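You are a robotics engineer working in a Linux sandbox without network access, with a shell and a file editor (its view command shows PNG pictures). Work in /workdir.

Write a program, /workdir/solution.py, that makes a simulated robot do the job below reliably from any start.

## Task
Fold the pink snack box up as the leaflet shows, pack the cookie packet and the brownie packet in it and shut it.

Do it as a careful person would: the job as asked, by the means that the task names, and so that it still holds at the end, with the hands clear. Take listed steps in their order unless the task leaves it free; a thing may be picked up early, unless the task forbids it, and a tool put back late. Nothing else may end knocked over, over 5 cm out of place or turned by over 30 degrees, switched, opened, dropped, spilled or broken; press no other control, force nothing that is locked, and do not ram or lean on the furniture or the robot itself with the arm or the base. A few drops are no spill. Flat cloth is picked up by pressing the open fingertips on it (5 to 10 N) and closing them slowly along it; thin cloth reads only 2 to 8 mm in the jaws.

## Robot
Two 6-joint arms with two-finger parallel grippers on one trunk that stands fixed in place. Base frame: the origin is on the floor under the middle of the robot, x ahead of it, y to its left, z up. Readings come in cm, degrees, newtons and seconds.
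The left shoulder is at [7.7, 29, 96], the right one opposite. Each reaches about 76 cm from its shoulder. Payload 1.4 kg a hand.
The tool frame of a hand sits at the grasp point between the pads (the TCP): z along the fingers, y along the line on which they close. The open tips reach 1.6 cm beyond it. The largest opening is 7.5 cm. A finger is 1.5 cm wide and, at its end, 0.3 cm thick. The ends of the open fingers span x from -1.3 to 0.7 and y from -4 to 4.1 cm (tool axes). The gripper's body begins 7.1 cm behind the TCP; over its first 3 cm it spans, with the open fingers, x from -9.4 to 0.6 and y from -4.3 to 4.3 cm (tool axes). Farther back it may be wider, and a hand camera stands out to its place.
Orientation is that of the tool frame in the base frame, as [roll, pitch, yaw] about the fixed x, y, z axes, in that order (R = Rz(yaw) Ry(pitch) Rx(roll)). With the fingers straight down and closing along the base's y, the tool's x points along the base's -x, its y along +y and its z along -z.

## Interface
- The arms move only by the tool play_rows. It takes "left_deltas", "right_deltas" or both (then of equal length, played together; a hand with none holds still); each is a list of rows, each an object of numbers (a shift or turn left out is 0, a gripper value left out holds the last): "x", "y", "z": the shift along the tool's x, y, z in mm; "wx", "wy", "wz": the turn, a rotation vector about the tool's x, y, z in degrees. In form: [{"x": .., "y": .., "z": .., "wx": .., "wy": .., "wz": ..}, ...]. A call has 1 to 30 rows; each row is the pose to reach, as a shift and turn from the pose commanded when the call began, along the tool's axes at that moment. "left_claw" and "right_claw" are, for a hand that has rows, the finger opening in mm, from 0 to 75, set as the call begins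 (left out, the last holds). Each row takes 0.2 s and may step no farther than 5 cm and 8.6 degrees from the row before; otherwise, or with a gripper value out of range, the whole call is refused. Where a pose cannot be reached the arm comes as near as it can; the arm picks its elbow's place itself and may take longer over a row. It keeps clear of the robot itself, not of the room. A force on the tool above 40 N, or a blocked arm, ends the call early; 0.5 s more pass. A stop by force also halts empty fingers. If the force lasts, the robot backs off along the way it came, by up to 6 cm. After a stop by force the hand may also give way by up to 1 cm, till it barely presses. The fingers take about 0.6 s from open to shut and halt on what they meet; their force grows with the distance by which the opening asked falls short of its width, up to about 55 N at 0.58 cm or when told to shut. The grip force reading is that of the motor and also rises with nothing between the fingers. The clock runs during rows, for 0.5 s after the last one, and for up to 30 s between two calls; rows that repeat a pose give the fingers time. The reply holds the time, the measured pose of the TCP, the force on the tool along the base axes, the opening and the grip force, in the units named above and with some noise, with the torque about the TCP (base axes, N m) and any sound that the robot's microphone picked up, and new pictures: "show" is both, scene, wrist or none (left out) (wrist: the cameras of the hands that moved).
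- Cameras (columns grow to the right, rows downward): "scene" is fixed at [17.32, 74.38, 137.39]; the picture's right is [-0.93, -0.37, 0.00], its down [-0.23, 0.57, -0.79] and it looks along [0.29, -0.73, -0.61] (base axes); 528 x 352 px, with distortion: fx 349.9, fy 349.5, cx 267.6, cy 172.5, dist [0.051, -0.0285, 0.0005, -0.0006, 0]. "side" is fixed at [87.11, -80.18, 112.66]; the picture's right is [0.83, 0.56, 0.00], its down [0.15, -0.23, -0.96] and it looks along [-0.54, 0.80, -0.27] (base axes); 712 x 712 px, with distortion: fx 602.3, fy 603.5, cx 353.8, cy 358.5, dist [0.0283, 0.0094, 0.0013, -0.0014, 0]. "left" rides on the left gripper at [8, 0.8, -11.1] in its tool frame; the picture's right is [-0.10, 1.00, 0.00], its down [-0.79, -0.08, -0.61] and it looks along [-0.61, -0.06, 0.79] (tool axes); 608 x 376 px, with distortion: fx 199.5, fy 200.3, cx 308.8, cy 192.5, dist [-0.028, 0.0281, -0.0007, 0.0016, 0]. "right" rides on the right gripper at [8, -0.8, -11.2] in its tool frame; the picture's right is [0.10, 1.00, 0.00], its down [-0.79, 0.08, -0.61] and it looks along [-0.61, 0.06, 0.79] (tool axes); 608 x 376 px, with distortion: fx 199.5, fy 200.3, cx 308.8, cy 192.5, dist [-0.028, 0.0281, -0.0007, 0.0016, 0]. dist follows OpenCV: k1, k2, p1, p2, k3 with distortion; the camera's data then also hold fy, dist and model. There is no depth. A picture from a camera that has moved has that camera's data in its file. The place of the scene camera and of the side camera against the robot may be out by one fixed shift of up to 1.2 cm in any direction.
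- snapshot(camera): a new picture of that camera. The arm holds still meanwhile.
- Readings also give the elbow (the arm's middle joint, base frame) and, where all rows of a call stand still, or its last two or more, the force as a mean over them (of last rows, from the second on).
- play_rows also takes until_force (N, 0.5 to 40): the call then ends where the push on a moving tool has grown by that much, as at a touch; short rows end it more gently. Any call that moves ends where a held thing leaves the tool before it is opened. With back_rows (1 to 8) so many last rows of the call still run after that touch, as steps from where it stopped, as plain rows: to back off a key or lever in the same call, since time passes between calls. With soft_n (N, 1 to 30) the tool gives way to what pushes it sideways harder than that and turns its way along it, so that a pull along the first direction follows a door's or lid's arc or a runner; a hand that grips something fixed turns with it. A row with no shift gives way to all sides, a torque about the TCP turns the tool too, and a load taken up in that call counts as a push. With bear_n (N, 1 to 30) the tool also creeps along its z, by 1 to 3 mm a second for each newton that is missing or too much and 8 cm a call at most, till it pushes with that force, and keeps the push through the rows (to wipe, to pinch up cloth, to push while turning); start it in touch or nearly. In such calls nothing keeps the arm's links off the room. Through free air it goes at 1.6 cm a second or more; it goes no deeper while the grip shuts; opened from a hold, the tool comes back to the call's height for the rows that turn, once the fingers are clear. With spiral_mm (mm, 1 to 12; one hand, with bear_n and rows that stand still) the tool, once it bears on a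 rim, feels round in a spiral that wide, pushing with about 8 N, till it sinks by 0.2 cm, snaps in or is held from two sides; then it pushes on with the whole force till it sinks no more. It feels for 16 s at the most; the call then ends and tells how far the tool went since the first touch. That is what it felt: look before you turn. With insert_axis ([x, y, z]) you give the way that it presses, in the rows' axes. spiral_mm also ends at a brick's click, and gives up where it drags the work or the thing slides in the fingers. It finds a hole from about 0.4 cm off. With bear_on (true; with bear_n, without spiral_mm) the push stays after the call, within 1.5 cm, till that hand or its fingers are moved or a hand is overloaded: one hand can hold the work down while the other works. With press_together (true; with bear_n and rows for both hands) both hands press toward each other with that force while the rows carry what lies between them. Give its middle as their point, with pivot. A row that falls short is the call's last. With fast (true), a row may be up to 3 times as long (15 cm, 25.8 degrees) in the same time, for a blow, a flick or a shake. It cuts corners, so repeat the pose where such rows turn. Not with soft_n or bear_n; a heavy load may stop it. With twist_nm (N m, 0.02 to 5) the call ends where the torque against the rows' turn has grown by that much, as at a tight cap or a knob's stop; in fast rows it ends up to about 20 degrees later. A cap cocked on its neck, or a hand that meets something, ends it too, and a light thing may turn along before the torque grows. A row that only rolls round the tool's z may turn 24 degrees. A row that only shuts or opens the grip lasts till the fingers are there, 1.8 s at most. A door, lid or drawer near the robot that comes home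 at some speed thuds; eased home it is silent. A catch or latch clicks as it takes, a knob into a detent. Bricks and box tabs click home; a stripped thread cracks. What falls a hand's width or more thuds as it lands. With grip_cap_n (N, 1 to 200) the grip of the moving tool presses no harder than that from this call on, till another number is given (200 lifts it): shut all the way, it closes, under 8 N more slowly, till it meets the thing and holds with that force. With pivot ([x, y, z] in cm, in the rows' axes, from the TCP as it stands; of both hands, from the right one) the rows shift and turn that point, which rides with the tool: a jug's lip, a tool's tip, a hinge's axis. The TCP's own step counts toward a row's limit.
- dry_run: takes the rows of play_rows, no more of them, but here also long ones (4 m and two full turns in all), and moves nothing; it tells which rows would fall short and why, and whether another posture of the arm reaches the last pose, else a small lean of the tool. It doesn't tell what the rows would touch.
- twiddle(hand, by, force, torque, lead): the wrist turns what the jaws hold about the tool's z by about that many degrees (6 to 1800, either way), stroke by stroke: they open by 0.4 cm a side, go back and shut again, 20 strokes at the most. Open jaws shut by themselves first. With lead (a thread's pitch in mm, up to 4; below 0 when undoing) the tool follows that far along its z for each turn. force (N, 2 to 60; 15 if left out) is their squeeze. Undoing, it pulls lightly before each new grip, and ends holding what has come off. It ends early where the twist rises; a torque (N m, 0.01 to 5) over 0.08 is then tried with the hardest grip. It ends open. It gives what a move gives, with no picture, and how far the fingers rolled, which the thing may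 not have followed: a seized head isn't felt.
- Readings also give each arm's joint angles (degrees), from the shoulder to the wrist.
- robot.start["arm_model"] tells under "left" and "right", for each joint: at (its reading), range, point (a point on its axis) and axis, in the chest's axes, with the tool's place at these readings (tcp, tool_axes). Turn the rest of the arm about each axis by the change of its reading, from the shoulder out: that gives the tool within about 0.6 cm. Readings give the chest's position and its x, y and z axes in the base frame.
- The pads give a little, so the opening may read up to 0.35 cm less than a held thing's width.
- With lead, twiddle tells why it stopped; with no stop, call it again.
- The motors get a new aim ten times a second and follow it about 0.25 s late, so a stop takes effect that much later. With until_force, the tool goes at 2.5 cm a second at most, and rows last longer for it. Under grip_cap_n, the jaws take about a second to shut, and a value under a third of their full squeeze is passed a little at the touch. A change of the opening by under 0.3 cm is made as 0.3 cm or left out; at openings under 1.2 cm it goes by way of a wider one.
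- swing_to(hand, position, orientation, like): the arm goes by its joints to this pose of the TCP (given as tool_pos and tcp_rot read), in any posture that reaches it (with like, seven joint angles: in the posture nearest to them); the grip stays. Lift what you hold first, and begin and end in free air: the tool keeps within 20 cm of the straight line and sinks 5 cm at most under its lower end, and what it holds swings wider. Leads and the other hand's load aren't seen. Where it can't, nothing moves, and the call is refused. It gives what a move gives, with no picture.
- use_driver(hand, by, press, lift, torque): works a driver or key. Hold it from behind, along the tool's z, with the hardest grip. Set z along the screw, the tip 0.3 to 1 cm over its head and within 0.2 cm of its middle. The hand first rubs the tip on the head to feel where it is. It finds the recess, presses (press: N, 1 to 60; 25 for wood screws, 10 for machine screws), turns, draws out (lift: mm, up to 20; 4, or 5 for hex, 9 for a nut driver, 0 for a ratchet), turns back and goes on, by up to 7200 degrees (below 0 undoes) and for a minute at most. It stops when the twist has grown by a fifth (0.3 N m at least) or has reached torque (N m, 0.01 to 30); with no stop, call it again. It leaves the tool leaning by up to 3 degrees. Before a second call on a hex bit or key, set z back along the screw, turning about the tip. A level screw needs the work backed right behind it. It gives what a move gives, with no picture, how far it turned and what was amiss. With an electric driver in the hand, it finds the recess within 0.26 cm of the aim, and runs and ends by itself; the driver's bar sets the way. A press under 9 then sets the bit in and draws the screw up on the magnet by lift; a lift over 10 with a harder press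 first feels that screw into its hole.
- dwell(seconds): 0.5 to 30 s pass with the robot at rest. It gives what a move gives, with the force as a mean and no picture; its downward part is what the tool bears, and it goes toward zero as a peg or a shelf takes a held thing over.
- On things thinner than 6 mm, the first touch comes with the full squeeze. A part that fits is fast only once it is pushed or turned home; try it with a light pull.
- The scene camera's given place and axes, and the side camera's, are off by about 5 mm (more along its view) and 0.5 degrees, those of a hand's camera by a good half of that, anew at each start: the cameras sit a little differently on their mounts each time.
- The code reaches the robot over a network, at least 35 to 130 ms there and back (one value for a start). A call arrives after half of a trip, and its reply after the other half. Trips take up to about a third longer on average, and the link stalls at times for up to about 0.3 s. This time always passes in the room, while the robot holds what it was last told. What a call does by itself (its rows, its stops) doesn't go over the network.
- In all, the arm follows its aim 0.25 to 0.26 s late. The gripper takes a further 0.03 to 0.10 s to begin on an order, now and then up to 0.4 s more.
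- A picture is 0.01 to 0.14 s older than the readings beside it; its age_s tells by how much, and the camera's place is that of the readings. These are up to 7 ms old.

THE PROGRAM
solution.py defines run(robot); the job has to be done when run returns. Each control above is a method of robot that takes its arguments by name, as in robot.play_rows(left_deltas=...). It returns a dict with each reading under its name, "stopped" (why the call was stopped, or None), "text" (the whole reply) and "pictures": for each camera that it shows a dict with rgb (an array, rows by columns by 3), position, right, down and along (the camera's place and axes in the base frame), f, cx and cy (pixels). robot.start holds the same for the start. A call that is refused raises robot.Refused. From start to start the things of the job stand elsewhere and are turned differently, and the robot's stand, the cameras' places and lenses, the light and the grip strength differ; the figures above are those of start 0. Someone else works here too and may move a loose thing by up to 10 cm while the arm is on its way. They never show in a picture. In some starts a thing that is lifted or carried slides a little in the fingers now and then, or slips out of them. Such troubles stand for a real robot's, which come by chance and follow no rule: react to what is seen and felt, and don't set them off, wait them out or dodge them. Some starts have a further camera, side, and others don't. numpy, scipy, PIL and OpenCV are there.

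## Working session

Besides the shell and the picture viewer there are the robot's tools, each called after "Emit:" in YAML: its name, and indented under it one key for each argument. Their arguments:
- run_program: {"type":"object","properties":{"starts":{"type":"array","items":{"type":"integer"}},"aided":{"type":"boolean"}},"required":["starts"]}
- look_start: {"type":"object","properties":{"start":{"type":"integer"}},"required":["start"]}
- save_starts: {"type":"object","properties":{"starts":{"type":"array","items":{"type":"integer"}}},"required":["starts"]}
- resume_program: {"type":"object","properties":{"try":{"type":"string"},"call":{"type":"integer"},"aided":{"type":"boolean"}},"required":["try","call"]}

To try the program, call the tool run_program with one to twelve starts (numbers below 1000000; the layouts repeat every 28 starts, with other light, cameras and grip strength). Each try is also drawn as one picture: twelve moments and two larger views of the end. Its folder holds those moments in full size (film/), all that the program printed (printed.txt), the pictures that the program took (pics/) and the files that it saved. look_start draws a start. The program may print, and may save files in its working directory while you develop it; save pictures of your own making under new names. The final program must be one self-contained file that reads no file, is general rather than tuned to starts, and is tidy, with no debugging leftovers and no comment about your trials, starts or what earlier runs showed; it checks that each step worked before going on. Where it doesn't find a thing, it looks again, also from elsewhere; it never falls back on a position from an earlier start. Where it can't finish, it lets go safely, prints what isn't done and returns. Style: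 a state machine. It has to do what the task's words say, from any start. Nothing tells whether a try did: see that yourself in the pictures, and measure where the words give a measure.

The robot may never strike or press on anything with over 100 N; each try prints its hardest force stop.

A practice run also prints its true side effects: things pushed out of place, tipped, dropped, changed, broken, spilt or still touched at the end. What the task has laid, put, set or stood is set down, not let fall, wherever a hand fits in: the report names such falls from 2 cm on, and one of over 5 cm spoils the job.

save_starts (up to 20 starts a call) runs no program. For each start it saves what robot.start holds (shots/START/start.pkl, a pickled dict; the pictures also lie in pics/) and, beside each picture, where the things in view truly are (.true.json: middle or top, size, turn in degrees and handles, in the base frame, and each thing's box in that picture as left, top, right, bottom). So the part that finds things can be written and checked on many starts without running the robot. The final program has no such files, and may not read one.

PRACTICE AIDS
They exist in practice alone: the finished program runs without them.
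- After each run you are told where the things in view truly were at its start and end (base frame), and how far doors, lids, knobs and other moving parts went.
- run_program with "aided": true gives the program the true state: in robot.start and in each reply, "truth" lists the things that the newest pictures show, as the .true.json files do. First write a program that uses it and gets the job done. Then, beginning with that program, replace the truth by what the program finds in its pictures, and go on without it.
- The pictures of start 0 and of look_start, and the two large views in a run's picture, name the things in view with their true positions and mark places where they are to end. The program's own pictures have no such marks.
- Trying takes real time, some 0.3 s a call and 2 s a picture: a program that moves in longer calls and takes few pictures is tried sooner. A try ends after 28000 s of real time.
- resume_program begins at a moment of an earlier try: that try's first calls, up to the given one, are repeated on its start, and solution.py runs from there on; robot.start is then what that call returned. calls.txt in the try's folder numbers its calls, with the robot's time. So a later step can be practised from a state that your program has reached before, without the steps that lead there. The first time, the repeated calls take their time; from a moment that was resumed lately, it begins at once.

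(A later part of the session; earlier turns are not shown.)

```bash
cd /workdir; cat src/see.py
```

```text
# ---------------------------------------------------------------- seeing
class View:
    """One picture with its lens, and the images that edges are sought in."""

    def __init__(self, name, picture):
        self.name, self.rgb = name, np.ascontiguousarray(picture['rgb'][..., :3])
        self.f = np.array([picture['f'], picture.get('fy', picture['f'])])
        self.c = np.array([picture['cx'], picture['cy']])
        self.dist = np.array(picture.get('dist', np.zeros(5)), float)
        axes = np.column_stack([picture['right'], picture['down'], picture['along']])
        self.given = pose(Rotation.from_matrix(axes).as_matrix(), picture['position'])
        self.size = np.array(self.rgb.shape[1::-1])
        im = cv2.GaussianBlur(self.rgb.astype(np.float32), (0, 0), 0.7)
        self.red = im[..., 0] - im[..., 1]
        self.light = np.log(im[..., 0] + im[..., 1] + im[..., 2] + 15)
        self.colours = colour_masks(im)
        self.pink = self.colours['box']
        self.nudge = np.zeros(6)
        self.joints = None
        self.balls = np.zeros((0, 4))

    def project(self, T, X):
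        P = (X - T[:3, 3]) @ T[:3, :3]
        z = np.maximum(P[..., 2], 0.2)
        x, y = P[..., 0] / z, P[..., 1] / z
        k1, k2, p1, p2, k3 = self.dist
        r = np.minimum(x * x + y * y, 4.0)
        s = 1 + r * (k1 + r * (k2 + r * k3))
        u = np.stack([x * s + 2 * p1 * x * y + p2 * (r + 2 * x * x), y * s + p1 * (r + 2 * y * y) + 2 * p2 * x * y], -1)
        return np.where(P[..., 2:] > 0.2, u * self.f + self.c, -1e4)

    def slopes(self, T, X):
        """How the pixels move with the points: n x 2 x 3."""
        u = self.project(T, X)
        return np.stack([(self.project(T, X + 0.01 * e) - u) * 100 for e in np.eye(3)], -1)

    def rays(self, T, pixels):
        K = np.array([[self.f[0], 0, self.c[0]], [0, self.f[1], self.c[1]], [0, 0, 1]])
        x = cv2.undistortPoints(np.asarray(pixels, float).reshape(-1, 1, 2), K, self.dist).reshape(-1, 2)
        return np.c_[x, np.ones(len(x))] @ T[:3, :3].T

    def within(self, u, margin=3):
        return ((u > margin) & (u < self.size - 1 - margin)).all(-1)

    def fingertip(self, near):
        """The pixel of a dark fingertip that stands out clearly against the card near this one, or None."""
        corner = np.round(near).astype(int) - (14, 14)
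        patch = self.rgb[corner[1]:corner[1] + 30, corner[0]:corner[0] + 29, 0].astype(np.float32)
        dark, bright = np.percentile(patch, (3, 80))
        mask = cv2.resize(patch, None, fx=4, fy=4, interpolation=cv2.INTER_CUBIC) < (dark + bright) / 2
        labels = cv2.connectedComponents(mask.astype(np.uint8))[1]
        label = np.bincount(labels[-12, 36:80], minlength=2)[1:].argmax() + 1
        ys, xs = np.nonzero(labels == label)
        if bright < 2 * dark or len(ys) < 300 or not 12 < ys.min() < 90:
            return None
        top, wedge = ys < ys.min() + 8, ys < ys.min() + 20
        tip = corner + (np.array([xs[top].mean(), ys.min()]) + 0.5) / 4 - 0.5
        around = sample(self.pink, (tip + np.array([(-5, 0), (-3, -3), (0, -4), (3, -3), (5, 0)]))[None])
        return tip if np.ptp(xs[top]) < 28 and np.ptp(xs[wedge]) < 44 and around.min() > 0.5 else None


def hidden(balls, eye, X):
    """Which points lie behind these balls."""
    d, c = X - eye, balls[:, :3] - eye
    length = np.linalg.norm(d, axis=1, keepdims=True)
    along = (d / length) @ c.T
    across = (c * c).sum(1) - along ** 2
    reach = balls[:, 3] * 1.15 + 0.25
    return ((along > 3.0) & (along < length + 0.5 * reach) & (across < reach ** 2)).any(1)


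def sample(image, u):
    u = np.clip(u, -5, 5000).astype(np.float32)
    return cv2.remap(image, u[..., 0], u[..., 1], cv2.INTER_LINEAR, borderMode=cv2.BORDER_REPLICATE)


def colour_masks(im):
    r, g, b = im[..., 0] + 1, im[..., 1] + 1, im[..., 2] + 1
    masks = {'box': (r > 70) & (g < 0.88 * r) & (g > 0.42 * r) & (b > 0.85 * g) & (b < 1.03 * r),
             'cookie': (r > 100) & (g > 0.66 * r) & (g < 1.1 * r) & (b < 0.62 * g),
             'brownie': (r > 70) & (g < 0.58 * r) & (b < 0.53 * r) & (b > 0.68 * g) & (b < 1.1 * g)}
    return {name: mask.astype(np.float32) for name, mask in masks.items()}


def match(evidence, outlines, cell, turns):
    """The share of a shape that the evidence fills at its best place, that place and the shape's turn there."""
    half, best = math.ceil(np.linalg.norm(np.vstack(outlines), axis=1).max() / cell) + 5, (-1.0, None, None)
    for turn in turns:
        shape = np.zeros((2 * half + 1,) * 2, np.uint8)
        for outline in outlines:
            cv2.fillPoly(shape, [np.round((outline @ rot(UP, -turn)[:2, :2] / cell + half) * 8).astype(np.int32)], 1, shift=3)
        around = cv2.dilate(shape, np.ones((9, 9), np.uint8)) - shape
        score = sum(cv2.filter2D(image, -1, kernel.astype(np.float32) / shape.sum(), borderType=cv2.BORDER_CONSTANT)
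                    for image, kernel in ((evidence, shape), (-np.maximum(evidence, 0), around)))
        _, share, _, place = cv2.minMaxLoc(cv2.GaussianBlur(score, (0, 0), 1.2))
        if share > best[0]:
            best = share, (np.array(place) - len(evidence) // 2) * cell, turn
    return best


def shifted(T, x):
    return T @ pose(from_turn(x[:3]), x[3:6])


# Points on the panels' rims as a view shows them. gap: the table lies behind; band: width of the cut edge in pixels.
Rim = collections.namedtuple('Rim', 'point panel pixel normal gap band weight')


class World:
    """What is known of the box and of the cameras' and joints' errors, as one Gaussian estimate."""
    OFFSET = {'left': slice(0, 6), 'right': slice(6, 12)}
    MOUNT = {'left': slice(12, 18), 'right': slice(18, 24), 'scene': slice(24, 30), 'side': slice(30, 36)}
    TABLE, PLACE, TIP, FOLD = 36, slice(37, 40), slice(40, 43), slice(43, 43 + len(HINGES))
    SIZE = 43 + len(HINGES)
    NUDGE = np.array([0.3, 0.3, 0.3, 0.15, 0.15, 0.15])

    def __init__(self, start):
        self.x = np.zeros(self.SIZE)
        self.x[self.TABLE] = 76.0
        spread = ([1.5, 1.5, 2, 3, 3, 3] * 2 + [0.4, 0.4, 0.4, 0.25, 0.25, 0.25] * 2 + [0.5, 0.5, 0.5, 0.8, 0.8, 1.0] * 2
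                  + [0.5, 50, 50, 90, 0.01, 0.01, 0.01] + [0.01] * len(HINGES))
        self.P = np.diag(np.square(spread))
        self.lens = {s: inv(read_pose(start, s)) @ View(s, start['pictures'][s]).given for s in BASE}

    def box(self, x=None):
        x = self.x if x is None else x
        (px, py, yaw), (a, b, lift) = x[self.PLACE], x[self.TIP]
        return pose(rot(UP, yaw) @ from_turn([a, b, 0]), [px, py, x[self.TABLE] + lift])

    def frames(self, x=None):
        x = self.x if x is None else x
        return panel_frames(self.box(x), x[self.FOLD])

    def index(self, name):
        return self.FOLD.start + HINGES.index(name)

    def angle(self, name):
        return float(self.x[self.index(name)])

    def doubt(self, name):
        return math.sqrt(self.P[self.index(name), self.index(name)])

    def forget(self, i, value, spread):
        self.x[i] = value
        self.P[i, :] = self.P[:, i] = 0
        self.P[i, i] = spread ** 2

    def expect(self, spread=10.0, **angles):
        for name, value in angles.items():
            self.forget(self.index(name), value, spread)

    def suppose(self, x, toward=None):
        """Take this state of the box, which may also lie some way toward another."""
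        self.x[self.PLACE.start:] = x[self.PLACE.start:]
        if toward is not None:
            self.P = self.P + np.outer(toward - x, toward - x)

    def level(self):
        """The box stands flat on the table."""
        for i in range(self.TIP.start, self.TIP.stop):
            self.forget(i, 0, 0.01)

    def loosen(self, shift=0.5, turn=2.0, tip=0.0):
        i = np.arange(self.PLACE.start, self.TIP.stop)
        self.P[i, i] += np.square([shift, shift, turn, tip, tip, tip / 6])

    def camera(self, view, x=None, nudge=None):
        x = self.x if x is None else x
        T = view.given
        if view.name in BASE:
            T = forward(view.name, view.joints + x[self.OFFSET[view.name]])[0] @ self.lens[view.name]
        return shifted(shifted(T, x[self.MOUNT[view.name]]), view.nudge if nudge is None else nudge)

    def rim(self, view, T, frames, angles):
        """The rim points that this view should show."""
        eye, F = T[:3, 3], frames[RIM_PANEL]
        X = np.einsum('nij,nj->ni', F[:, :3, :3], RIM_POINT) + F[:, :3, 3]
        N, Z = np.einsum('nij,nj->ni', F[:, :3, :3], RIM_NORMAL), F[:, :3, 2]
        along, depth = np.cross(Z, N), np.linalg.norm(X - eye, axis=1, keepdims=True)
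        sight = (X - eye) / depth
        facing = (Z * sight).sum(1)
        out = np.cross(along, sight) * np.sign(facing)[:, None]
        spread = np.linalg.norm(out, axis=1, keepdims=True)
        out /= np.maximum(spread, 1e-6)
        crease = RIM_JOINED >= 0
        behind = (np.einsum('nij,nj->ni', frames[RIM_JOINED][:, :3, :3], RIM_NORMAL) * out).sum(1) < 0
        outline = np.where(crease, behind & (np.abs(angles[RIM_JOINED - 1]) > 25), True)
        to_face = np.where(crease[:, None], out, -Z * np.sign(facing)[:, None]) * CARD / 2
        pixel = depth / view.f[0] * np.maximum(sight @ T[:3, 2], 0.3)[:, None] ** 1.5
        band = np.maximum(-2 * (to_face * out).sum(1), 0) / pixel[:, 0]
        keep = view.within(view.project(T, X)) & (spread[:, 0] > 0.3) & outline & ((np.abs(facing) > 0.08) | (band > 1.2))
        i = np.nonzero(keep)[0]
        i = i[~hidden(view.balls, eye, X[i])]
        face, step = X[i] + to_face[i], out[i] * pixel[i]
        near = 1 - 0.45 / np.maximum(np.abs(facing[i]), 0.3) / depth[i, 0]
        free = first_hit(frames, eye, face - 0.5 * step)[1] > near
        backed = first_hit(frames, eye, face - 2.5 * step)[0] >= 0
        beyond, far = first_hit(frames, eye, face + (2.5 + band[i, None]) * step)
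        gap = (beyond < 0) | (RIM_SLOT[i] & (beyond == 0))
        free &= backed & (gap | ((far - 1) * depth[i, 0] > 0.7))
        i, gap = i[free], gap[free]
        band = np.where(gap | (band[i] < 1.2), 0, band[i])
        X = X[i] + to_face[i] * (band == 0)[:, None]
        u = view.project(T, X)
        t = view.project(T, X + 0.05 * along[i]) - u
        length = np.linalg.norm(t, axis=1)
        n = np.c_[t[:, 1], -t[:, 0]] / length[:, None]
        n *= np.sign(((view.project(T, X + 0.05 * out[i]) - u) * n).sum(1))[:, None]
        sure = gap | (band > 0)
        return Rim(X, RIM_PANEL[i], u, n, gap, band, np.minimum(1.0, length * 9 / 5) * np.where(sure, 1.0, 0.4))

    @staticmethod
    def seek(view, rim, reach):
        """Along each normal, the offset of the likeliest edge within its reach, and whether there is one."""
        most = int(np.ceil(reach.max())) + 3
        s = np.arange(-most, most + 0.1, 0.5)
        n = rim.normal[:, None]
        Q = rim.pixel[:, None] + n * s[None, :, None]
        t, aside = n[..., ::-1] * (-1.3, 1.3), n * (rim.band[:, None, None] / 2 + 1.2)
        smooth = lambda im, Q: (sample(im, Q) + sample(im, Q + t) + sample(im, Q - t)) / 3
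        red, light = smooth(view.red, Q), smooth(view.light, Q)
        pink = sample(view.pink, Q) * view.within(Q, 1)
        s, middle = s[5:-5], Q[:, 5:-5]
        level = np.maximum(red[:, :-10], 25)
        cut = (red[:, 3:-7] - red[:, 7:-3]) / level * (red[:, 10:] < 0.6 * level) * view.within(Q[:, 10:], 1)
        shade = np.abs(light[:, 3:-7] - light[:, 7:-3]) * pink[:, 10:]
        strength = np.where(rim.gap[:, None], cut / 0.22, shade / 0.035) * pink[:, :-10]
        sides = np.minimum(smooth(view.red, middle - aside), smooth(view.red, middle + aside))
        strength = np.where(rim.band[:, None] > 0, (sides - red[:, 5:-5]) / np.maximum(sides, 20) / 0.18, strength)
        score = np.minimum(strength, 2.0 + 0.1 * strength) * np.exp(-0.7 * (s / reach[:, None]) ** 2)
        peak = np.zeros_like(strength, bool)
        peak[:, 1:-1] = (strength[:, 1:-1] >= strength[:, :-2]) & (strength[:, 1:-1] > strength[:, 2:])
        score *= peak & (np.abs(s) <= reach[:, None]) & (strength > 1)
        k = np.clip(score.argmax(1), 1, len(s) - 2)
        i = np.arange(len(k))
        a, b, c = strength[i, k - 1], strength[i, k], strength[i, k + 1]
        return s[k] + 0.5 * np.clip(0.5 * (a - c) / np.minimum(a - 2 * b + c, -1e-6), -0.5, 0.5), score[i, k] > 0

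    def jacobian(self, view, x, nudge, X, panel, frames):
        """How points on the panels move, as the camera sees it, with the estimate and the view's own nudge."""
        J = np.zeros((len(X), 3, self.SIZE + 6))
        T, B = self.camera(view, x, nudge), frames[0]
        own = list(range(self.SIZE)[self.MOUNT[view.name]]) + list(range(self.SIZE, self.SIZE + 6))
        if view.name in BASE:
            own += list(range(self.SIZE)[self.OFFSET[view.name]])
        for j in own:
            y = np.r_[x, nudge]
            y[j] += 0.01
            J[:, :, j] = (apply(T @ inv(self.camera(view, y[:-6], y[-6:])), X) - X) * 100
        for j in range(self.TABLE, self.FOLD.start):
            y = x.copy()
            y[j] += 0.01
            J[:, :, j] = (apply(self.box(y) @ inv(B), X) - X) * 100
        for k in range(1, len(NAMES)):
            moved = CARRIES[k, panel]
            axis, pivot = frames[k][:3, :3] @ AXIS[k], apply(frames[k], PIVOT[k])
            J[moved, :, self.FOLD.start + k - 1] = np.cross(axis, X[moved] - pivot) * math.pi / 180
        return J

    def fit(self, views, rounds=9, guess=None):
        """Bring the estimate to the edges in these views. Gives it, its covariance and how well it agrees."""
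        m = self.SIZE
        mean = np.r_[self.x, np.zeros(6 * len(views))]
        P = np.zeros((len(mean),) * 2)
        P[:m, :m] = self.P
        P[m:, m:] = np.diag(np.concatenate([(self.NUDGE * (1 if v.name in BASE else 0.05)) ** 2 for v in views]))
        prior, y, C = np.linalg.inv(P), mean.copy(), P
        if guess is not None:
            y[:m] = guess
        for turn in range(rounds):
            H, g = prior.copy(), prior @ (mean - y)
            frames = self.frames(y[:m])
            seen, agreed = np.zeros(len(NAMES)), np.zeros(len(NAMES))
            for k, view in enumerate(views):
                cols = np.r_[:m, m + 6 * k:m + 6 * k + 6]
                T = self.camera(view, y[:m], y[cols[-6:]])
                rim = self.rim(view, T, frames, y[self.FOLD])
                if len(rim.point) < 3:
                    continue
                J = self.jacobian(view, y[:m], y[cols[-6:]], rim.point, rim.panel, frames)
                J = np.einsum('ni,nij,njk->nk', rim.normal, view.slopes(T, rim.point), J)
                spread = np.sqrt(np.maximum(((J @ P[np.ix_(cols, cols)]) * J).sum(1), 0))
                reach = np.clip(2.5 * np.minimum(spread, 14) * 0.62 ** turn, 2.5, 35)
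                d, found = self.seek(view, rim, reach)
                w = found * rim.weight / np.maximum(1.0, reach / 3) ** 2 / (1 + (d / np.maximum(0.9, reach / 2.5)) ** 2)
                H[np.ix_(cols, cols)] += J.T @ (J * w[:, None])
                g[cols] += J.T @ (w * d)
                np.add.at(seen, rim.panel, rim.weight)
                np.add.at(agreed, rim.panel, rim.weight * found * (np.abs(d) < 1.6))
            C = np.linalg.inv(H)
            y = y + C @ g
        return {'x': y[:m], 'P': (C[:m, :m] + C[:m, :m].T) / 2, 'nudges': y[m:].reshape(-1, 6), 'seen': seen,
                'agreed': agreed, 'share': agreed.sum() / max(seen.sum(), 1.0)}

    def agreement(self, views, nudges, x):
        """How many more of the rim points show where this estimate has them than don't."""
        frames, score = self.frames(x), 0.0
        for view, nudge in zip(views, nudges):
            rim = self.rim(view, self.camera(view, x, nudge), frames, x[self.FOLD])
            if len(rim.point):
                d, found = self.seek(view, rim, np.full(len(rim.point), 4.0))
                score += (rim.weight * (1.5 * found * np.exp(-(d / 3) ** 2) - 0.5)).sum()
        return score

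    def search(self, views):
        """A fit, for which each fold that is in doubt is also tried at angles far from the expected one."""
        fit = self.fit(views)
        for name in [n for n in HINGES if self.doubt(n) > 3.5]:
            i, x, scores = self.index(name), fit['x'].copy(), {}
            for x[i] in np.arange(max(self.x[i] - 6 * self.doubt(name), -4), self.x[i] + 6 * self.doubt(name), 3.0):
                scores[x[i]] = self.agreement(views, fit['nudges'], x)
            best = max(scores, key=scores.get)
            if abs(best - fit['x'][i]) > 3 and scores[best] > self.agreement(views, fit['nudges'], fit['x']) + 2:
                self.forget(i, best, 3.5)
                fit = self.fit(views)
        fit['score'] = self.agreement(views, fit['nudges'], fit['x'])
        return fit

    def accept(self, fit, views):
        self.x, self.P = fit['x'], fit['P']
        for view, nudge in zip(views, fit['nudges']):
            view.nudge = nudge

    def locate(self, views, name, plane, reach, cell, turns):
        """The pose on this plane at which the flat blank or a packet shows best, and the share of it that shows."""
        xs = cell * np.arange(-round(reach / cell), round(reach / cell) + 1)
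        X = apply(plane, np.stack(np.broadcast_arrays(xs, xs[:, None], 0.0), -1))
        votes, voters, points = np.zeros(X.shape[:2], np.float32), 0, X.reshape(-1, 3)
        for view in views:
            T = self.camera(view)
            u = view.project(T, X)
            shown = (sample(view.colours[name], u) > 0.5) & view.within(u, 1)
            shown = cv2.morphologyEx(shown.astype(np.uint8), cv2.MORPH_CLOSE, np.ones((round(0.6 / cell) * 2 + 1,) * 2)) > 0
            covered = hidden(view.balls, T[:3, 3], points)
            if name != 'box':
                covered |= first_hit(self.frames(), T[:3, 3], points)[1] < 0.99
            seen = view.within(u, 1) & ~covered.reshape(shown.shape)
            votes += np.where(shown, 1, -0.5 * seen)
            voters = voters + (shown | seen)
        share, place, turn = match((votes / np.maximum(voters, 1)).astype(np.float32),
                                   OUTLINE if name == 'box' else [SNACK_OUTLINE], cell, turns)
        return plane @ pose(rot(UP, turn), (*place, 0)), share

    def fit_tips(self, view, opening):
        """Correct a hand camera's mount by where its own fingertips show against the card."""
        side, count = view.name, 0
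        cols = np.arange(self.SIZE)[self.MOUNT[side]]
        for sign in ((-1, 1) if opening > 1 else (0,)):
            X = np.array([[0.72, sign * (opening / 2 + 0.14), 1.6]])
            at = lambda m: view.project(shifted(self.lens[side], m), X)[0]
            u = at(self.x[cols])
            found = view.fingertip(u)
            if found is None:
                continue
            J = np.zeros((2, self.SIZE))
            J[:, cols] = np.array([(at(self.x[cols] + 0.01 * e) - u) * 100 for e in np.eye(6)]).T
            weight = np.linalg.inv(J @ self.P @ J.T + np.eye(2) * 0.5 ** 2)
            if (found - u) @ weight @ (found - u) > 12:
                continue
            K = self.P @ J.T @ weight
            self.x = self.x + K @ (found - u)
            self.P = self.P - K @ J @ self.P
            count += 1
        return count
```

```bash
cd /workdir; sed -n 1,520p src/job.py
```

```text
# ---------------------------------------------------------------- choosing poses
ORIGIN = np.zeros(3)
OUTLINE_POINTS = RIM_POINT[(RIM_JOINED < 0) & ~RIM_SLOT][::3]
CREASE = 0.85    # N cm that a centimetre of crease resists with


def heading(azimuth, dip):
    return np.array([cos(dip) * cos(azimuth), cos(dip) * sin(azimuth), -sin(dip)])


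def hands(azimuths, dips, roll=30):
    """Tool axes with the fingers pointing each of these ways, at every roll."""
    return [aim(heading(a, d), heading(a, d - 90)) @ rot(UP, r) for a in azimuths for d in dips for r in range(0, 360, roll)]


def placed(point, R, at=TIP, force=ORIGIN):
    """The step with these axes that has this point of the tool at that point."""
    return Step(pose(R, point - R @ at), force, at)


def lowest(R):
    """The part of the shut fingertips that meets a level surface first."""
    x, y = np.clip(-R[2, :2] / 0.15, -1, 1)
    return np.array([0.75 * x - 0.05, 0.3 * y, 1.6])


def against(frames, push, angle, R):
    """The step at which a finger, its tip behind the push's point, just touches the panels' outside."""
    *point, force = (value(angle) if callable(value) else value for value in (*push.point, push.force))
    ks = [NAMES.index(n) for n in push.panels]
    F, balls = frames[ks[0]], hand_balls(push.opening)[:FINGER_BALLS]
    finger = -math.copysign(1, R[:, 1] @ F[:3, 2])
    step = placed(apply(F, (*point, 0)), R, TIP + (0, finger * push.opening / 2, 0), F[:3, 2] * force)
    balls = balls[balls[:, 1] * finger > 0] if push.opening else balls
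    P = apply(inv(F) @ step.T, balls[:, :3])
    beside = np.maximum((P[:, :2] @ FENCES[ks, :, :2].transpose(0, 2, 1) + FENCES[ks, None, :, 2]).max(-1).min(0), 0)
    over = beside < balls[:, 3]
    return step.moved(-F[:3, 2] * (P[over, 2] + np.sqrt(balls[over, 3] ** 2 - beside[over] ** 2)).max())


def between(keys, values, at):
    """The tool axes at this place between the keys."""
    k = np.interp(at, keys, np.arange(len(keys)))
    i = min(int(k), len(keys) - 2)
    return blend(pose(values[i]), pose(values[i + 1]), k - i)[:3, :3]


def cheapest(costs, links):
    """The cheapest way to pick one of each layer, and what it costs."""
    total, before = costs[0], []
    for cost, link in zip(costs[1:], links):
        ways = total[:, None] + link
        total = cost + ways.min(0)
        before.append(ways.argmin(0))
    chain = [int(total.argmin())]
    for best in before[::-1]:
        chain.insert(0, int(best[chain[0]]))
    return chain, total.min()


def span(a, b, size):
    return np.linspace(a, b, max(2, math.ceil(abs(b - a) / size) + 1))


def ramp(angles, values):
    return lambda angle: np.interp(angle, angles, values)


# What is pushed, where, the box's state at each angle, and how hard. With an opening, the panel lies between the
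# fingers. Sway lists other angles that the back wall may take meanwhile.
Push = collections.namedtuple('Push', 'panels point state force opening sway', defaults=[0.0, ()])
# A flap that is rolled over: where along its crease, the hand's tilt along it, the camera's side and the first lean.
Roll = collections.namedtuple('Roll', 'flap place tilt camera lean')


# ---------------------------------------------------------------- the job
class Job:
    def __init__(self, robot):
        self.rig = Rig(robot)
        self.world = self.rig.world
        self.grips, self.snacks, self.bends, self.views = {}, {}, {}, []

    def step(self, point, R, at=TIP, force=ORIGIN):
        """A step given in the box's frame."""
        B = self.world.box()
        return placed(apply(B, point), B[:3, :3] @ R, np.asarray(at, float), B[:3, :3] @ force)

    def imagine(self, place=None, tip=None, **angles):
        """The estimate as it would be with the box placed, tipped or folded otherwise."""
        x = self.world.x.copy()
        if place is not None:
            x[World.PLACE] = place
        if tip is not None:
            x[World.TIP] = tip
        for name, angle in angles.items():
            x[self.world.index(name)] = angle
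        return x

    def frames(self, **changes):
        return self.world.frames(self.imagine(**changes))

    def level(self):
        """The axes of the box as it would stand flat on the table."""
        return rot(UP, self.world.x[World.PLACE][2])

    def choose(self, side, options, other=None):
        """Of options (cost, poses, result) the result with the least cost and trouble, and that sum."""
        other = self.rig.arms[OTHER[side]].balls() if other is None else other
        strain = self.rig.arms[side].strain
        bounded = [(cost + max(strain(T) for T, *_ in poses), cost, poses, result) for cost, poses, result in options]
        best, least = None, np.inf
        for bound, cost, poses, result in sorted(bounded, key=lambda option: option[0]):
            if bound >= least:
                break
            worst = 0.0
            for T, opening, frames, *near in poses:
                worst = max(worst, self.rig.trouble(side, T, opening, frames, *near or [other]))
                if cost + worst >= least:
                    break
            else:
                best, least = result, cost + worst
                chosen = poses  #D
        explain(self, side, least, chosen, other)  #D
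        return best, least

    def plan_push(self, side, push, keys, first=None):
        """Tool axes for a push at these angles, so that the arm has room all the way and turns little."""
        arm, other, level = self.rig.arms[side], self.rig.arms[OTHER[side]].balls(), self.level()
        lids, on_lid = [self.frames(back=a) for a in push.sway], CARRIES[NAMES.index('lid')][:, None, None]
        trouble = lambda step, frames: self.rig.trouble(side, step.T, push.opening, [frames] + [np.where(on_lid, F, frames) for F in lids], other)
        layers, costs, joints = [], [], []
        for angle in keys:
            frames, options = self.world.frames(push.state(angle)), []
            normal = frames[NAMES.index(push.panels[0])][:3, 2]
            for R in [first] if first is not None and not layers else PUSH_AXES:
                _, across, facing = normal @ level @ R
                if facing > -0.5 and (abs(across) > 0.65 or not push.opening) or R is first:
                    step = against(frames, push, angle, level @ R)
                    cost = (max(-facing - (0.2 if push.opening else 0.1), facing - 0.75 - 0.25 * abs(normal[2]), 0) / 0.4) ** 2
                    cost += step.force @ step.force * (1 - facing ** 2) / 40
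                    options.append((arm.strain(step.T), cost, step, R, np.sign(across) * push.opening))
            options.sort(key=lambda option: option[0])
            options = options[:max(20, sum(option[0] < 1.5 for option in options))]
            entering = not layers and not push.opening
            costs.append(np.array([cost + max(trouble(step, frames), entering and trouble(step.back(ENTRY), frames))
                                   for _, cost, step, _, _ in options]))
            joints.append([(*solve_arm(side, step.T)[0] * (1, 1, 1, 1, 1, 0.7), 100 * finger) for _, _, step, _, finger in options])
            layers.append([option[3] for option in options])
        links, tried = [(cdist(a, b) / 70) ** 2 for a, b in zip(joints, joints[1:])], {}
        for _ in range(150):
            chain, total = cheapest(costs, links)
            axes = [layer[i] for layer, i in zip(layers, chain)]
            new = [link for link in zip(itertools.count(), chain, chain[1:]) if link not in tried]
            for k, i, j in new:
                worst = max(trouble(self.push_step(push, a, between(keys, axes, a)), self.world.frames(push.state(a)))
                            for a in np.linspace(keys[k], keys[k + 1], 5)[1:-1])
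                tried[k, i, j] = extra = max(2 * worst - costs[k][i] - costs[k + 1][j], 0)
                links[k][i, j] += extra
                if extra > 1:
                    links[k] += 0.1 * extra * np.outer(*(np.exp(-(cdist(q, [q[n]])[:, 0] / 40) ** 2) for q, n in zip(joints[k:], (i, j))))
            if not new:
                break
        explain(self, side, total, [(self.push_step(push, a, between(keys, axes, a)).T, push.opening, self.world.frames(push.state(a))) for a in span(keys[0], keys[-1], 7)], other)  #D
        return axes

    def push_step(self, push, angle, axes, loaded=False):
        step = against(self.world.frames(push.state(angle)), push, angle, self.level() @ axes)
        return step if loaded else step.pushing(ORIGIN)

    def pusher(self, side, push, keys, first=None):
        """A function that gives the steps of this push from one angle to another; only a rising one bears its force."""
        axes = self.plan_push(side, push, keys, first)
        return lambda a, b: [self.push_step(push, c, between(keys, axes, c), b > a) for c in span(a, b, 7)]

    def wait(self, seconds):
        for part in np.diff(span(0, seconds, 30)):
            self.rig.take(self.rig.robot.dwell(seconds=max(float(part), 0.5)))

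    def look(self, *cameras, otherwise=()):
        fit, self.views = self.rig.look(*cameras, otherwise=otherwise)
        report(self.rig, fit, self.views)  #D
        return fit

    def vantage(self, side, X):
        """Bring this hand's camera to where it sees these points well."""
        rig, frames = self.rig, self.world.frames()
        arm, other = rig.arms[side], rig.arms[OTHER[side]].balls()
        middle, lens, options = X.mean(0), self.world.lens[side][:3, 3], []
        now = solve_arm(side, arm.goal.T)[0]
        for R in hands(range(0, 360, 45), (80, 62, 45), 45):
            eye = middle - R @ (-0.25, 0, 0.97) * 23
            T = pose(R, eye - R @ lens)
            if arm.strain(T) < 0.5:
                seen = (first_hit(frames, eye, X)[1] > 0.96) & ~hidden(other, eye, X)
                turn = np.linalg.norm((solve_arm(side, T)[0] - now) * SWEEP)
                options.append((3 * (1 - seen.mean()) + (turn / 60) ** 2 + R[2, 2] + 1, [(T, arm.opening, frames)], T))
        if options:
            rig.travel(side, self.choose(side, options)[0])

    def survey(self, side, names, otherwise=()):
        """Look at these panels from where they show well."""
        mine = np.isin(RIM_PANEL, [NAMES.index(n) for n in names])
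        F = self.world.frames()[RIM_PANEL[mine]]
        self.vantage(side, np.einsum('nij,nj->ni', F[:, :3, :3], RIM_POINT[mine])[::3] + F[::3, :3, 3])
        return self.look(side, otherwise=otherwise)

    # ------------------------------------------------------------ holding
    def press(self, side, step, force, above=2.5):
        """Hold the card down with the shut fingertips."""
        self.rig.travel(side, step.moved(above * UP), 0)
        self.rig.settle(side, 0.25)
        self.rig.move({side: [step.moved(0.2 * UP).pushing(-1.5 * UP), step.pushing(-force * UP)]}, speed=3.5)
        brief(self.rig, side, 'press')  #D

    def unpress(self, side):
        free = self.rig.arms[side].goal.pushing(ORIGIN)
        self.rig.move({side: [free, free.moved(2.5 * UP)]}, speed=6)

    def shut_on(self, side, name, force=200):
        """Shut the fingers on this panel; tells whether they have it."""
        self.rig.move({}, claws={side: 0}, rest=2, grip_cap_n=force)
        brief(self.rig, side, 'shut')  #D
        if self.rig.arms[side].opening > 0.1:
            self.grips[side] = name
        return side in self.grips

    def grip_pose(self, side):
        return inv(self.world.frames()[NAMES.index(self.grips[side])]) @ self.rig.arms[side].pose()

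    def carry(self, states, speed=5.0, turn=25.0):
        """Take the panels that the hands grip through these states of the box."""
        frames, grips = [self.world.frames(x) for x in states], {side: self.grip_pose(side) for side in self.grips}
        self.rig.move({side: [Step(F[NAMES.index(self.grips[side])] @ G, at=ORIGIN) for F in frames] for side, G in grips.items()}, speed, turn)
        self.world.suppose(states[-1])
        for side in grips: brief(self.rig, side, 'carried')  #D

    def let_go(self, side, opening=2.5, back=5.5):
        self.rig.insist({}, claws={side: opening}, grip_cap_n=200)
        self.rig.insist({side: self.rig.arms[side].goal.back(back)}, speed=6)
        self.grips.pop(side, None)

    # ------------------------------------------------------------ the first grip
    def begin(self):
        dev_begin(self.rig)  #D
        t = truth_of(self.rig.robot.start) if not REAL else {k: v for e in self.rig.robot.log for k, v in truth_of(e).items()}  #D
        self.snacks = {n: pose(rot(UP, t[n + ' packet']['yaw']), t[n + ' packet']['centre']) for n in SNACKS}  #D
        self.mind_snacks()
        a, b = (complex(*T[:2, 3]) for T in self.snacks.values())
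        self.board = (a + b) / 2, (a - b) / abs(a - b)
        xs = apply(self.world.box(), OUTLINE_POINTS)[:, 0]
        self.depth = xs.min(), xs.max()
        return 'lift_ear'

    def park(self, *sides):
        for side in sides:
            if np.linalg.norm(self.rig.arms[side].goal.T[:3, 3] - PARK[side][:3, 3]) > 1:
                self.rig.travel(side, PARK[side])

    def ear_step(self, ear, axes, angle, inside=0.0, below=0.0, force=ORIGIN):
        """The step with the outer finger's face at the end of this ear; the force is along and across the ear."""
        s = SIGN[ear[-1]]
        along, across = np.array([s * cos(angle), 0, sin(angle)]), np.array([-s * sin(angle), 0, cos(angle)])
        point = (s * 8.5, -8.3, 0) + 5.7 * along - (s * inside, 0, below)
        at = (lowest(axes)[0], np.sign(axes[0, 1] * s) * EAR_OPENING / 2, 1.6)
        return self.step(point, axes, at, -force[0] * along + force[1] * across)

    def plan_ear(self):
        """The ear, the hand and its axes, and the other hand's press, with which the first fold is easiest."""
        plans, flat = [], self.world.frames()
        for ear, side in itertools.product(('ear_fL', 'ear_fR'), BASE):
            s, options = SIGN[ear[-1]], []
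            for tilt, camera in itertools.product((0, -10, 10, -20, 20, -30, 30), (-1, 1)):
                axes = rot((0, s, 0), 7) @ aim((0, sin(tilt), -cos(tilt)), (0, camera, 0))
                steps = [self.ear_step(ear, axes, a, below=b) for a, b in ((0, -0.2), (100, 1.5), (100, -2))]
                options.append(((tilt / 30) ** 2, [(p.T, EAR_OPENING, flat) for p in steps], (axes, steps)))
            (axes, steps), cost = self.choose(side, options, FAR_AWAY)
            plans.append((cost + 0.6 * (ear != 'ear_fL') + 0.3 * (side == 'right'), ear, side, axes, steps))
        best, least = None, np.inf
        for cost, ear, side, axes, steps in sorted(plans, key=lambda plan: plan[0]):
            if cost >= least:
                break
            holder, options = OTHER[side], []
            for u, v in itertools.product((2, 5.5), (0, 4.5, 8)):
                point = apply(self.world.box(), (-SIGN[ear[-1]] * u, v - 8.3, CARD))
                way = math.degrees(math.atan2(*(point - BASE[holder])[1::-1]))
                for R in hands((way - 40, way, way + 40), (78, 68, 58, 48), 45):
                    step = placed(point, R, lowest(R))
                    options.append((((1 + R[2, 2]) / 0.3) ** 2 + 0.04 * v + 0.02 * u, [(step.pushing(-12 * UP), 0, flat)], (step, v)))
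            (step, v), more = self.choose(holder, options, np.vstack([arm_balls(side, p.T, EAR_OPENING) for p in steps]))
            if cost + more < least:
                best, least = (ear, side, axes, step, 10 + 0.6 * v), cost + more
        print('plan_ear', best[:2], round(least, 2), best[2][:, 2], 'holder', apply(inv(self.world.box()) @ best[3].T, TIP), best[3].T[:3, 2])  #D
        return best

    def lift_ear(self):
        """One hand holds the blank down. The other lifts an ear by friction on its end and bends it up as a handle."""
        rig = self.rig
        ear, side, axes, hold, force = self.plan_ear()
        at = functools.partial(self.ear_step, ear, axes)
        self.park(OTHER[side])
        rig.travel(side, at(0, -0.5, -7), EAR_OPENING)
        self.press(OTHER[side], hold, force)
        rig.move({side: at(0, -0.5, -2.5)}, speed=6)
        self.world.loosen(0.2, 0.7)
        self.look(side)
        rig.move({side: at(0, -0.5, -0.9)}, speed=3)
        rig.settle(side)
        low = rig.touch(side, at(0, -0.5))
        brief(rig, side, f'touch {low:.2f}')  #D
        rig.move({side: [at(0, 0, low, (2.0, -1.5)), at(0, 0, low, (3.5, -0.5))]}, speed=2, rest=2)
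        brief(rig, side, 'push')  #D
        rig.move({side: [at(a, 0, low, (3.5 - a / 40, min(0.9, a / 14))) for a in range(3, 52, 4)]}, speed=2, rest=3)
        brief(rig, side, 'lift')  #D
        rig.move({side: [at(40, -0.6, low), at(25, -1.0, low), at(22, -0.9, low + 1.4)]}, speed=4)
        brief(rig, side, 'off')  #D
        rig.move({side: at(22, 0, low + 1.4, (2.5, 0))}, speed=2, rest=2)
        rig.move({side: [at(a, 0, low + 1.4, (max(3.3 - a / 25, 0), 0.9)) for a in range(26, 103, 4)]}, speed=3, rest=10)
        brief(rig, side, 'stand')  #D
        rig.move({side: [at(a, 0, low + 1.4) for a in (85, 70, 55)] + [at(45, -0.8, 0), at(45, -0.8, -5)]}, speed=7)
        self.unpress(OTHER[side])
        self.world.expect(8.0, **{ear: 55})
        self.world.loosen(0.3, 1.5)
        self.look(side)
        self.park(OTHER[side])
        return 'place_blank'

    # ------------------------------------------------------------ moving the blank
    def crowding(self, places):
        """For each of these places, how far the card would reach into the snack board or out of the room it came in."""
        F = (inv(self.world.box()) @ self.world.frames())[RIM_PANEL[::4]]
        P = np.einsum('nij,nj->ni', F[:, :3, :3], RIM_POINT[::4]) + F[:, :3, 3]
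        P = P[P[:, 2] < 3.5] @ (1, 1j, 0)
        turn, middle = np.exp(1j * np.radians(places[:, 2:])), places[:, :2] @ (1, 1j)
        P = P * turn + middle[:, None]
        Q = (P - self.board[0]) / self.board[1]
        board = np.maximum(np.abs(Q.real) - 8.5, np.abs(Q.imag) - 7).min(1)
        base = (OUTLINE[0] @ (1, 1j) * turn).real.min(1) + middle.real
        return np.maximum.reduce([1.2 - board, P.real.max(1) - self.depth[1] - 0.5, self.depth[0] - base, 0 * base])

    def way_to(self, wanted):
        """Places that lead from where the box lies to the free place nearest to the wanted one."""
        grid = lambda *axes: np.stack(np.meshgrid(*axes), -1).reshape(-1, 3).astype(float)
        now = self.world.x[World.PLACE]
        goals = grid(np.arange(30, 50), np.arange(-4, 34), np.arange(-110, -79, 5))
        goals[:, 2] += 360 * np.round((now[2] - goals[:, 2]) / 360)
        wish = (((goals - wanted) / (4, 10, np.inf)) ** 2).sum(1) + (((goals[:, 2] - wanted[2] + 180) % 360 - 180) / 12) ** 2
        goal = goals[(wish + 5 * self.crowding(goals)).argmin()]
        shifts, way = grid(np.arange(-12, 13), np.arange(-12, 13), [0]), []
        for s in span(0, 1, 1 / max(np.abs((goal - now) / (3, 3, 8)).max(), 1))[1:]:
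            places = now + s * (goal - now) + shifts
            way.append(places[(np.linalg.norm(shifts, axis=1) + 4 * self.crowding(places)).argmin()])
        return way

    def pinches(self, name, depths, places, leans):
        """Ways to take a panel by its faces, as tool poses in the panel's frame."""
        k = NAMES.index(name)
        out = cross(AXIS[k], UP) * -1
        for r, v, lean, camera in itertools.product(depths, places, leans, (-1, 1)):
            z = -cos(lean) * out - sin(lean) * np.abs(AXIS[k])
            yield pose(aim(z, camera * cross(UP, z)), PIVOT[k] + r * out + v * np.abs(AXIS[k])), r, v, lean

    def take(self, side, name, G, depth=3.0):
        """Bring the open fingers so deep round this panel and shut them."""
        rig = self.rig
        step = lambda: Step(self.world.frames()[NAMES.index(name)] @ G, at=ORIGIN)
        rig.travel(side, step().back(depth + 3), PINCH_OPENING)
        self.look(side)
        rig.move({side: step().back(depth + 0.5)}, speed=5)
        rig.settle(side, 0.2)
        rig.move({side: step()}, speed=4)
        brief(rig, side, 'round')  #D
        held = self.shut_on(side, name)
        self.world.loosen(0.4, 2)
        self.world.expect(5.0, **{name: self.world.angle(name)})
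        self.look(side)
        return held

    def flat_place(self):
        """Where the box would lie with its front crease set down."""
        crease = apply(self.world.box(), (0, -HALF_Y, 0)) + HALF_Y * self.level()[:, 1]
        return np.array([*crease[:2], self.world.x[World.PLACE][2]])

    def tipped(self, place, tip, front, back=2.0):
        """The base tipped up about the front crease, or about the front wall's free edge where that is lower."""
        raised = max(tip - front, 0)
        shift = (HALF_Y * (cos(tip) - 1) + WALL * (cos(raised) - 1)) * np.array([-sin(place[2]), cos(place[2]), 0])
        return self.imagine(place + shift, (tip, 0, HALF_Y * sin(tip) + WALL * sin(raised)), front=front, back=back)

    def place_blank(self):
        """Drag the blank by its ear to the working place; take the ear so that it can also raise the front wall."""
        way = self.way_to((42, 6, -95))
        drag = [self.imagine(place) for place in way]
        ends = [(drag[:n], 4 + 6 * (1 - n / len(drag))) for n in sorted({math.ceil(len(drag) * s / 6) for s in range(1, 7)})]
        plans = []
        for ear, side in itertools.product(('ear_fL', 'ear_fR'), BASE):
            if self.world.angle(ear) < 35:
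                continue
            k, options, now = NAMES.index(ear), [], self.world.frames()
            tasks = [(states, cost, False) for states, cost in ends]
            if (ear, side) == ('ear_fL', 'left'):
                tasks.append((drag + [self.tipped(way[-1], LIFT_TIP, -SAG)], 0, True))
            for (states, cost, raising), upright in itertools.product(tasks, (85, 65)):
                for x in states:
                    x[self.world.index(ear)] = upright
                frames = [self.world.frames(x) for x in states[::-1][:3] + states[:-3:2]]
                for G, r, _, _ in self.pinches(ear, (4.3,), (-8.9,), range(-40, 31, 7)):
                    poses = [(F[k] @ G, 0.3, F) for F in frames] + [(now[k] @ G, PINCH_OPENING, now), (now[k] @ G @ pose(None, (0, 0, -6)), 0, now)]
                    options.append((cost + (85 - upright) / 100, poses, (ear, side, G, upright, raising, min(len(states), len(way)))))
            plans.append(self.choose(side, options, FAR_AWAY))
        (ear, side, G, upright, raising, count), cost = min(plans, key=lambda plan: plan[1])
        print('place', ear, side, G[:3, 2], upright, raising, count, len(way), round(cost, 2), way[-1], self.crowding(np.array(way)).max().round(1))  #D
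        self.park(OTHER[side])
        if not self.take(side, ear, G):
            return None
        self.carry([self.imagine(**{ear: a}) for a in span(self.world.angle(ear), upright, 10)])
        self.carry([self.imagine(place) for place in way[:count]], speed=7)
        self.world.loosen(0.5, 2)
        self.look(side)
        if raising:
            return 'prop_lid'
        self.carry([self.imagine(**{ear: a}) for a in span(upright, 62, 10)])
        self.let_go(side)
        self.world.expect(6.0, **{ear: 60})
        self.world.loosen(0.5, 2)
        self.look(side)
        return 'lift_ear' if count == len(way) and self.world.angle('ear_fL') < 35 else 'place_blank'

    # ------------------------------------------------------------ front and back wall
    @staticmethod
    def fork(state, force):
        """The push of the right hand's open fingers round the lid's wing."""
        return Push(('wingR', 'lid'), (8.4, 18.5), state, force, 7.0)

    def prop_lid(self):
        """Tip the blank up by its ear, put a finger of the right hand under the lid and set the blank down on it."""
        rig, place = self.rig, self.flat_place()
        under = self.fork(lambda a: self.tipped(place, a, 0, 0), 0)
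        self.fork_axes = self.plan_push('right', under, (LOW_TIP, LIFT_TIP - 3))[0]
        prop = self.push_step(under, PROP_TIP, self.fork_axes)
        rig.travel('right', prop.moved(self.level() @ (6.5, 0, 0)), under.opening)
        self.carry([self.tipped(place, a, -SAG, -2) for a in span(0, LIFT_TIP, 6)])
        rig.move({'right': prop}, speed=5)
        brief(rig, 'right', 'under')  #D
        self.carry([self.tipped(place, PROP_TIP, 0)])
        self.carry([self.imagine(ear_fL=a) for a in span(self.world.angle('ear_fL'), 60, 8)])
        self.let_go('left')
        self.world.suppose(self.tipped(place, PROP_TIP - 1, -1), self.tipped(place, PROP_TIP + 2, -1))
        self.world.expect(6.0, ear_fL=58)
        self.world.expect(1.5, front=-1, back=1)
        self.world.loosen(0.5, 2, 2)
        self.survey('left', ('front', 'base'), [self.tipped(place, 0, 0, 0)])
        return 'raise_front' if self.world.x[World.TIP][0] > PROP_TIP / 2 else None

    def raise_front(self):
        """With the front wall held flat, raise the rest of the blank nearly upright, so that their crease takes the bend."""
        rig, place, options = self.rig, self.flat_place(), []
        tilt = self.fork(lambda a: self.tipped(place, a, a, min(a / 8, 5)), 0.8)
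        for u, top in itertools.product((-3, 0, 3), (88, 78, 68)):
            frames = self.world.frames(tilt.state(top)), self.world.frames()
            for R in hands((30, 50, 70, 90, 110), (75, 65, 55, 45), 30):
                step = placed(apply(frames[0][1], (u, -8.6, CARD)), self.level() @ R, lowest(R))
                poses = [(step.pushing(-11 * UP), 0, frames[0]), (step.moved(3 * UP), 0, frames[1])]
                options.append(((88 - top) / 20 + (R[2, 2] + 1) * 2, poses, (step, top)))
        (step, top), _ = self.choose('left', options)
        self.press('left', step, 11, 3.5)
        push = self.pusher('right', tilt, span(PROP_TIP, top, 30), self.fork_axes)
        rig.move({'right': push(PROP_TIP + 2, top)}, speed=8, rest=6)
        brief(rig, 'right', f'tipped {top}')  #D
        rig.move({'right': push(top, PROP_TIP + 4)}, speed=9)
        free = rig.arms['left'].goal.pushing(ORIGIN)
        rig.move({'left': [free, free.moved(self.level() @ (0, 0.4, 2.0))]}, speed=1.5)
        rig.move({'left': free.moved(self.level() @ (0, 1.5, 6.0)), 'right': self.push_step(tilt, LOW_TIP, self.fork_axes)}, speed=5)
        self.world.suppose(self.tipped(place, LOW_TIP, 0.47 * top), self.tipped(place, LOW_TIP + 3, 0.47 * top))
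        self.world.expect(6.0, front=0.47 * top)
        self.world.loosen(0.7, 2.5, 1.5)
        self.survey('left', ('front', 'base'), [self.tipped(place, 0, 0.47 * top, 0)])
        return 'raise_back'

    def hold_down(self, side, points, states, force, above=2.5):
        """Press on the best of these points of the flat card, clear of the box in all these states."""
        frames, options = [self.world.frames(x) for x in states], []
        for (n, point), R in itertools.product(enumerate(points), hands((-20, 0, 20, 45, 70, 90), (80, 70, 60, 50), 30)):
            step = placed(apply(frames[0][0], (*point, CARD)), self.level() @ R, lowest(R))
            options.append(((R[2, 2] + 1) * 4 + 0.4 * n, [(step.pushing(-force * UP), 0, F) for F in frames], step))
        self.press(side, self.choose(side, options)[0], force, above)

    def raise_back(self):
        """With the base held down, raise the lid and the back wall."""
        rig, place = self.rig, self.flat_place()
        lift = self.fork(lambda a: self.imagine(tip=ORIGIN, back=a, lid=0, wingR=0), 1.5)
        self.hold_down('left', ((-4.5, -0.5), (-3, -0.5), (-5, -2)), [self.imagine(place, ORIGIN, back=FORK_BEND + 3)], 12, 3)
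        self.world.suppose(self.imagine(place))
        self.world.level()
        self.world.expect(4.0, back=1.5 * LOW_TIP)
        self.world.expect(2.0, lid=3, wingR=3)
        self.world.loosen(0.4, 1.5)
        self.look('left')
        push = self.pusher('right', lift, (2 * LOW_TIP, 55, 90, FORK_BEND), self.fork_axes)
        rig.move({'right': push(2 * LOW_TIP, FORK_BEND)}, speed=7)
        self.wait(5)
        brief(rig, 'right', 'forked')  #D
        rig.move({'right': push(FORK_BEND, 58)}, speed=8)
        rig.move({'right': rig.arms['right'].goal.moved(self.level() @ (6.5, 0, 1.5))}, speed=8)
        self.world.expect(6.0, back=62)
        self.world.expect(2.5, lid=1, wingR=0)
        self.world.loosen(0.5, 3)
        self.unpress('left')
        self.survey('left', ('base', 'back', 'ear_bL'), [self.imagine(back=0)])
        return 'set_back' if self.world.angle('back') > 45 else None

    def set_back(self):
        """Push the lid far over the base, so that the back wall springs back to upright."""
        rig, first = self.rig, self.world.angle('back') - 7
        self.hold_down('left', ((-12, 1.5), (-15.5, 1.5), (-17.5, 1.5)), [self.imagine(back=a) for a in (BACK_BEND, 125, 100)], 14)
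        down = Push(('back', 'lid', 'wingR', 'ear_bR'), (5.5, ramp((first + 5, 118), (18.5, 10.0))),
                    lambda a: self.imagine(back=a, lid=0), ramp((70, 100, 118, 135, 150), (0.5, 1.8, 4.5, 7, 13)))
        push = self.pusher('right', down, span(first, BACK_BEND, 38))
        start = push(first, first)[0]
```

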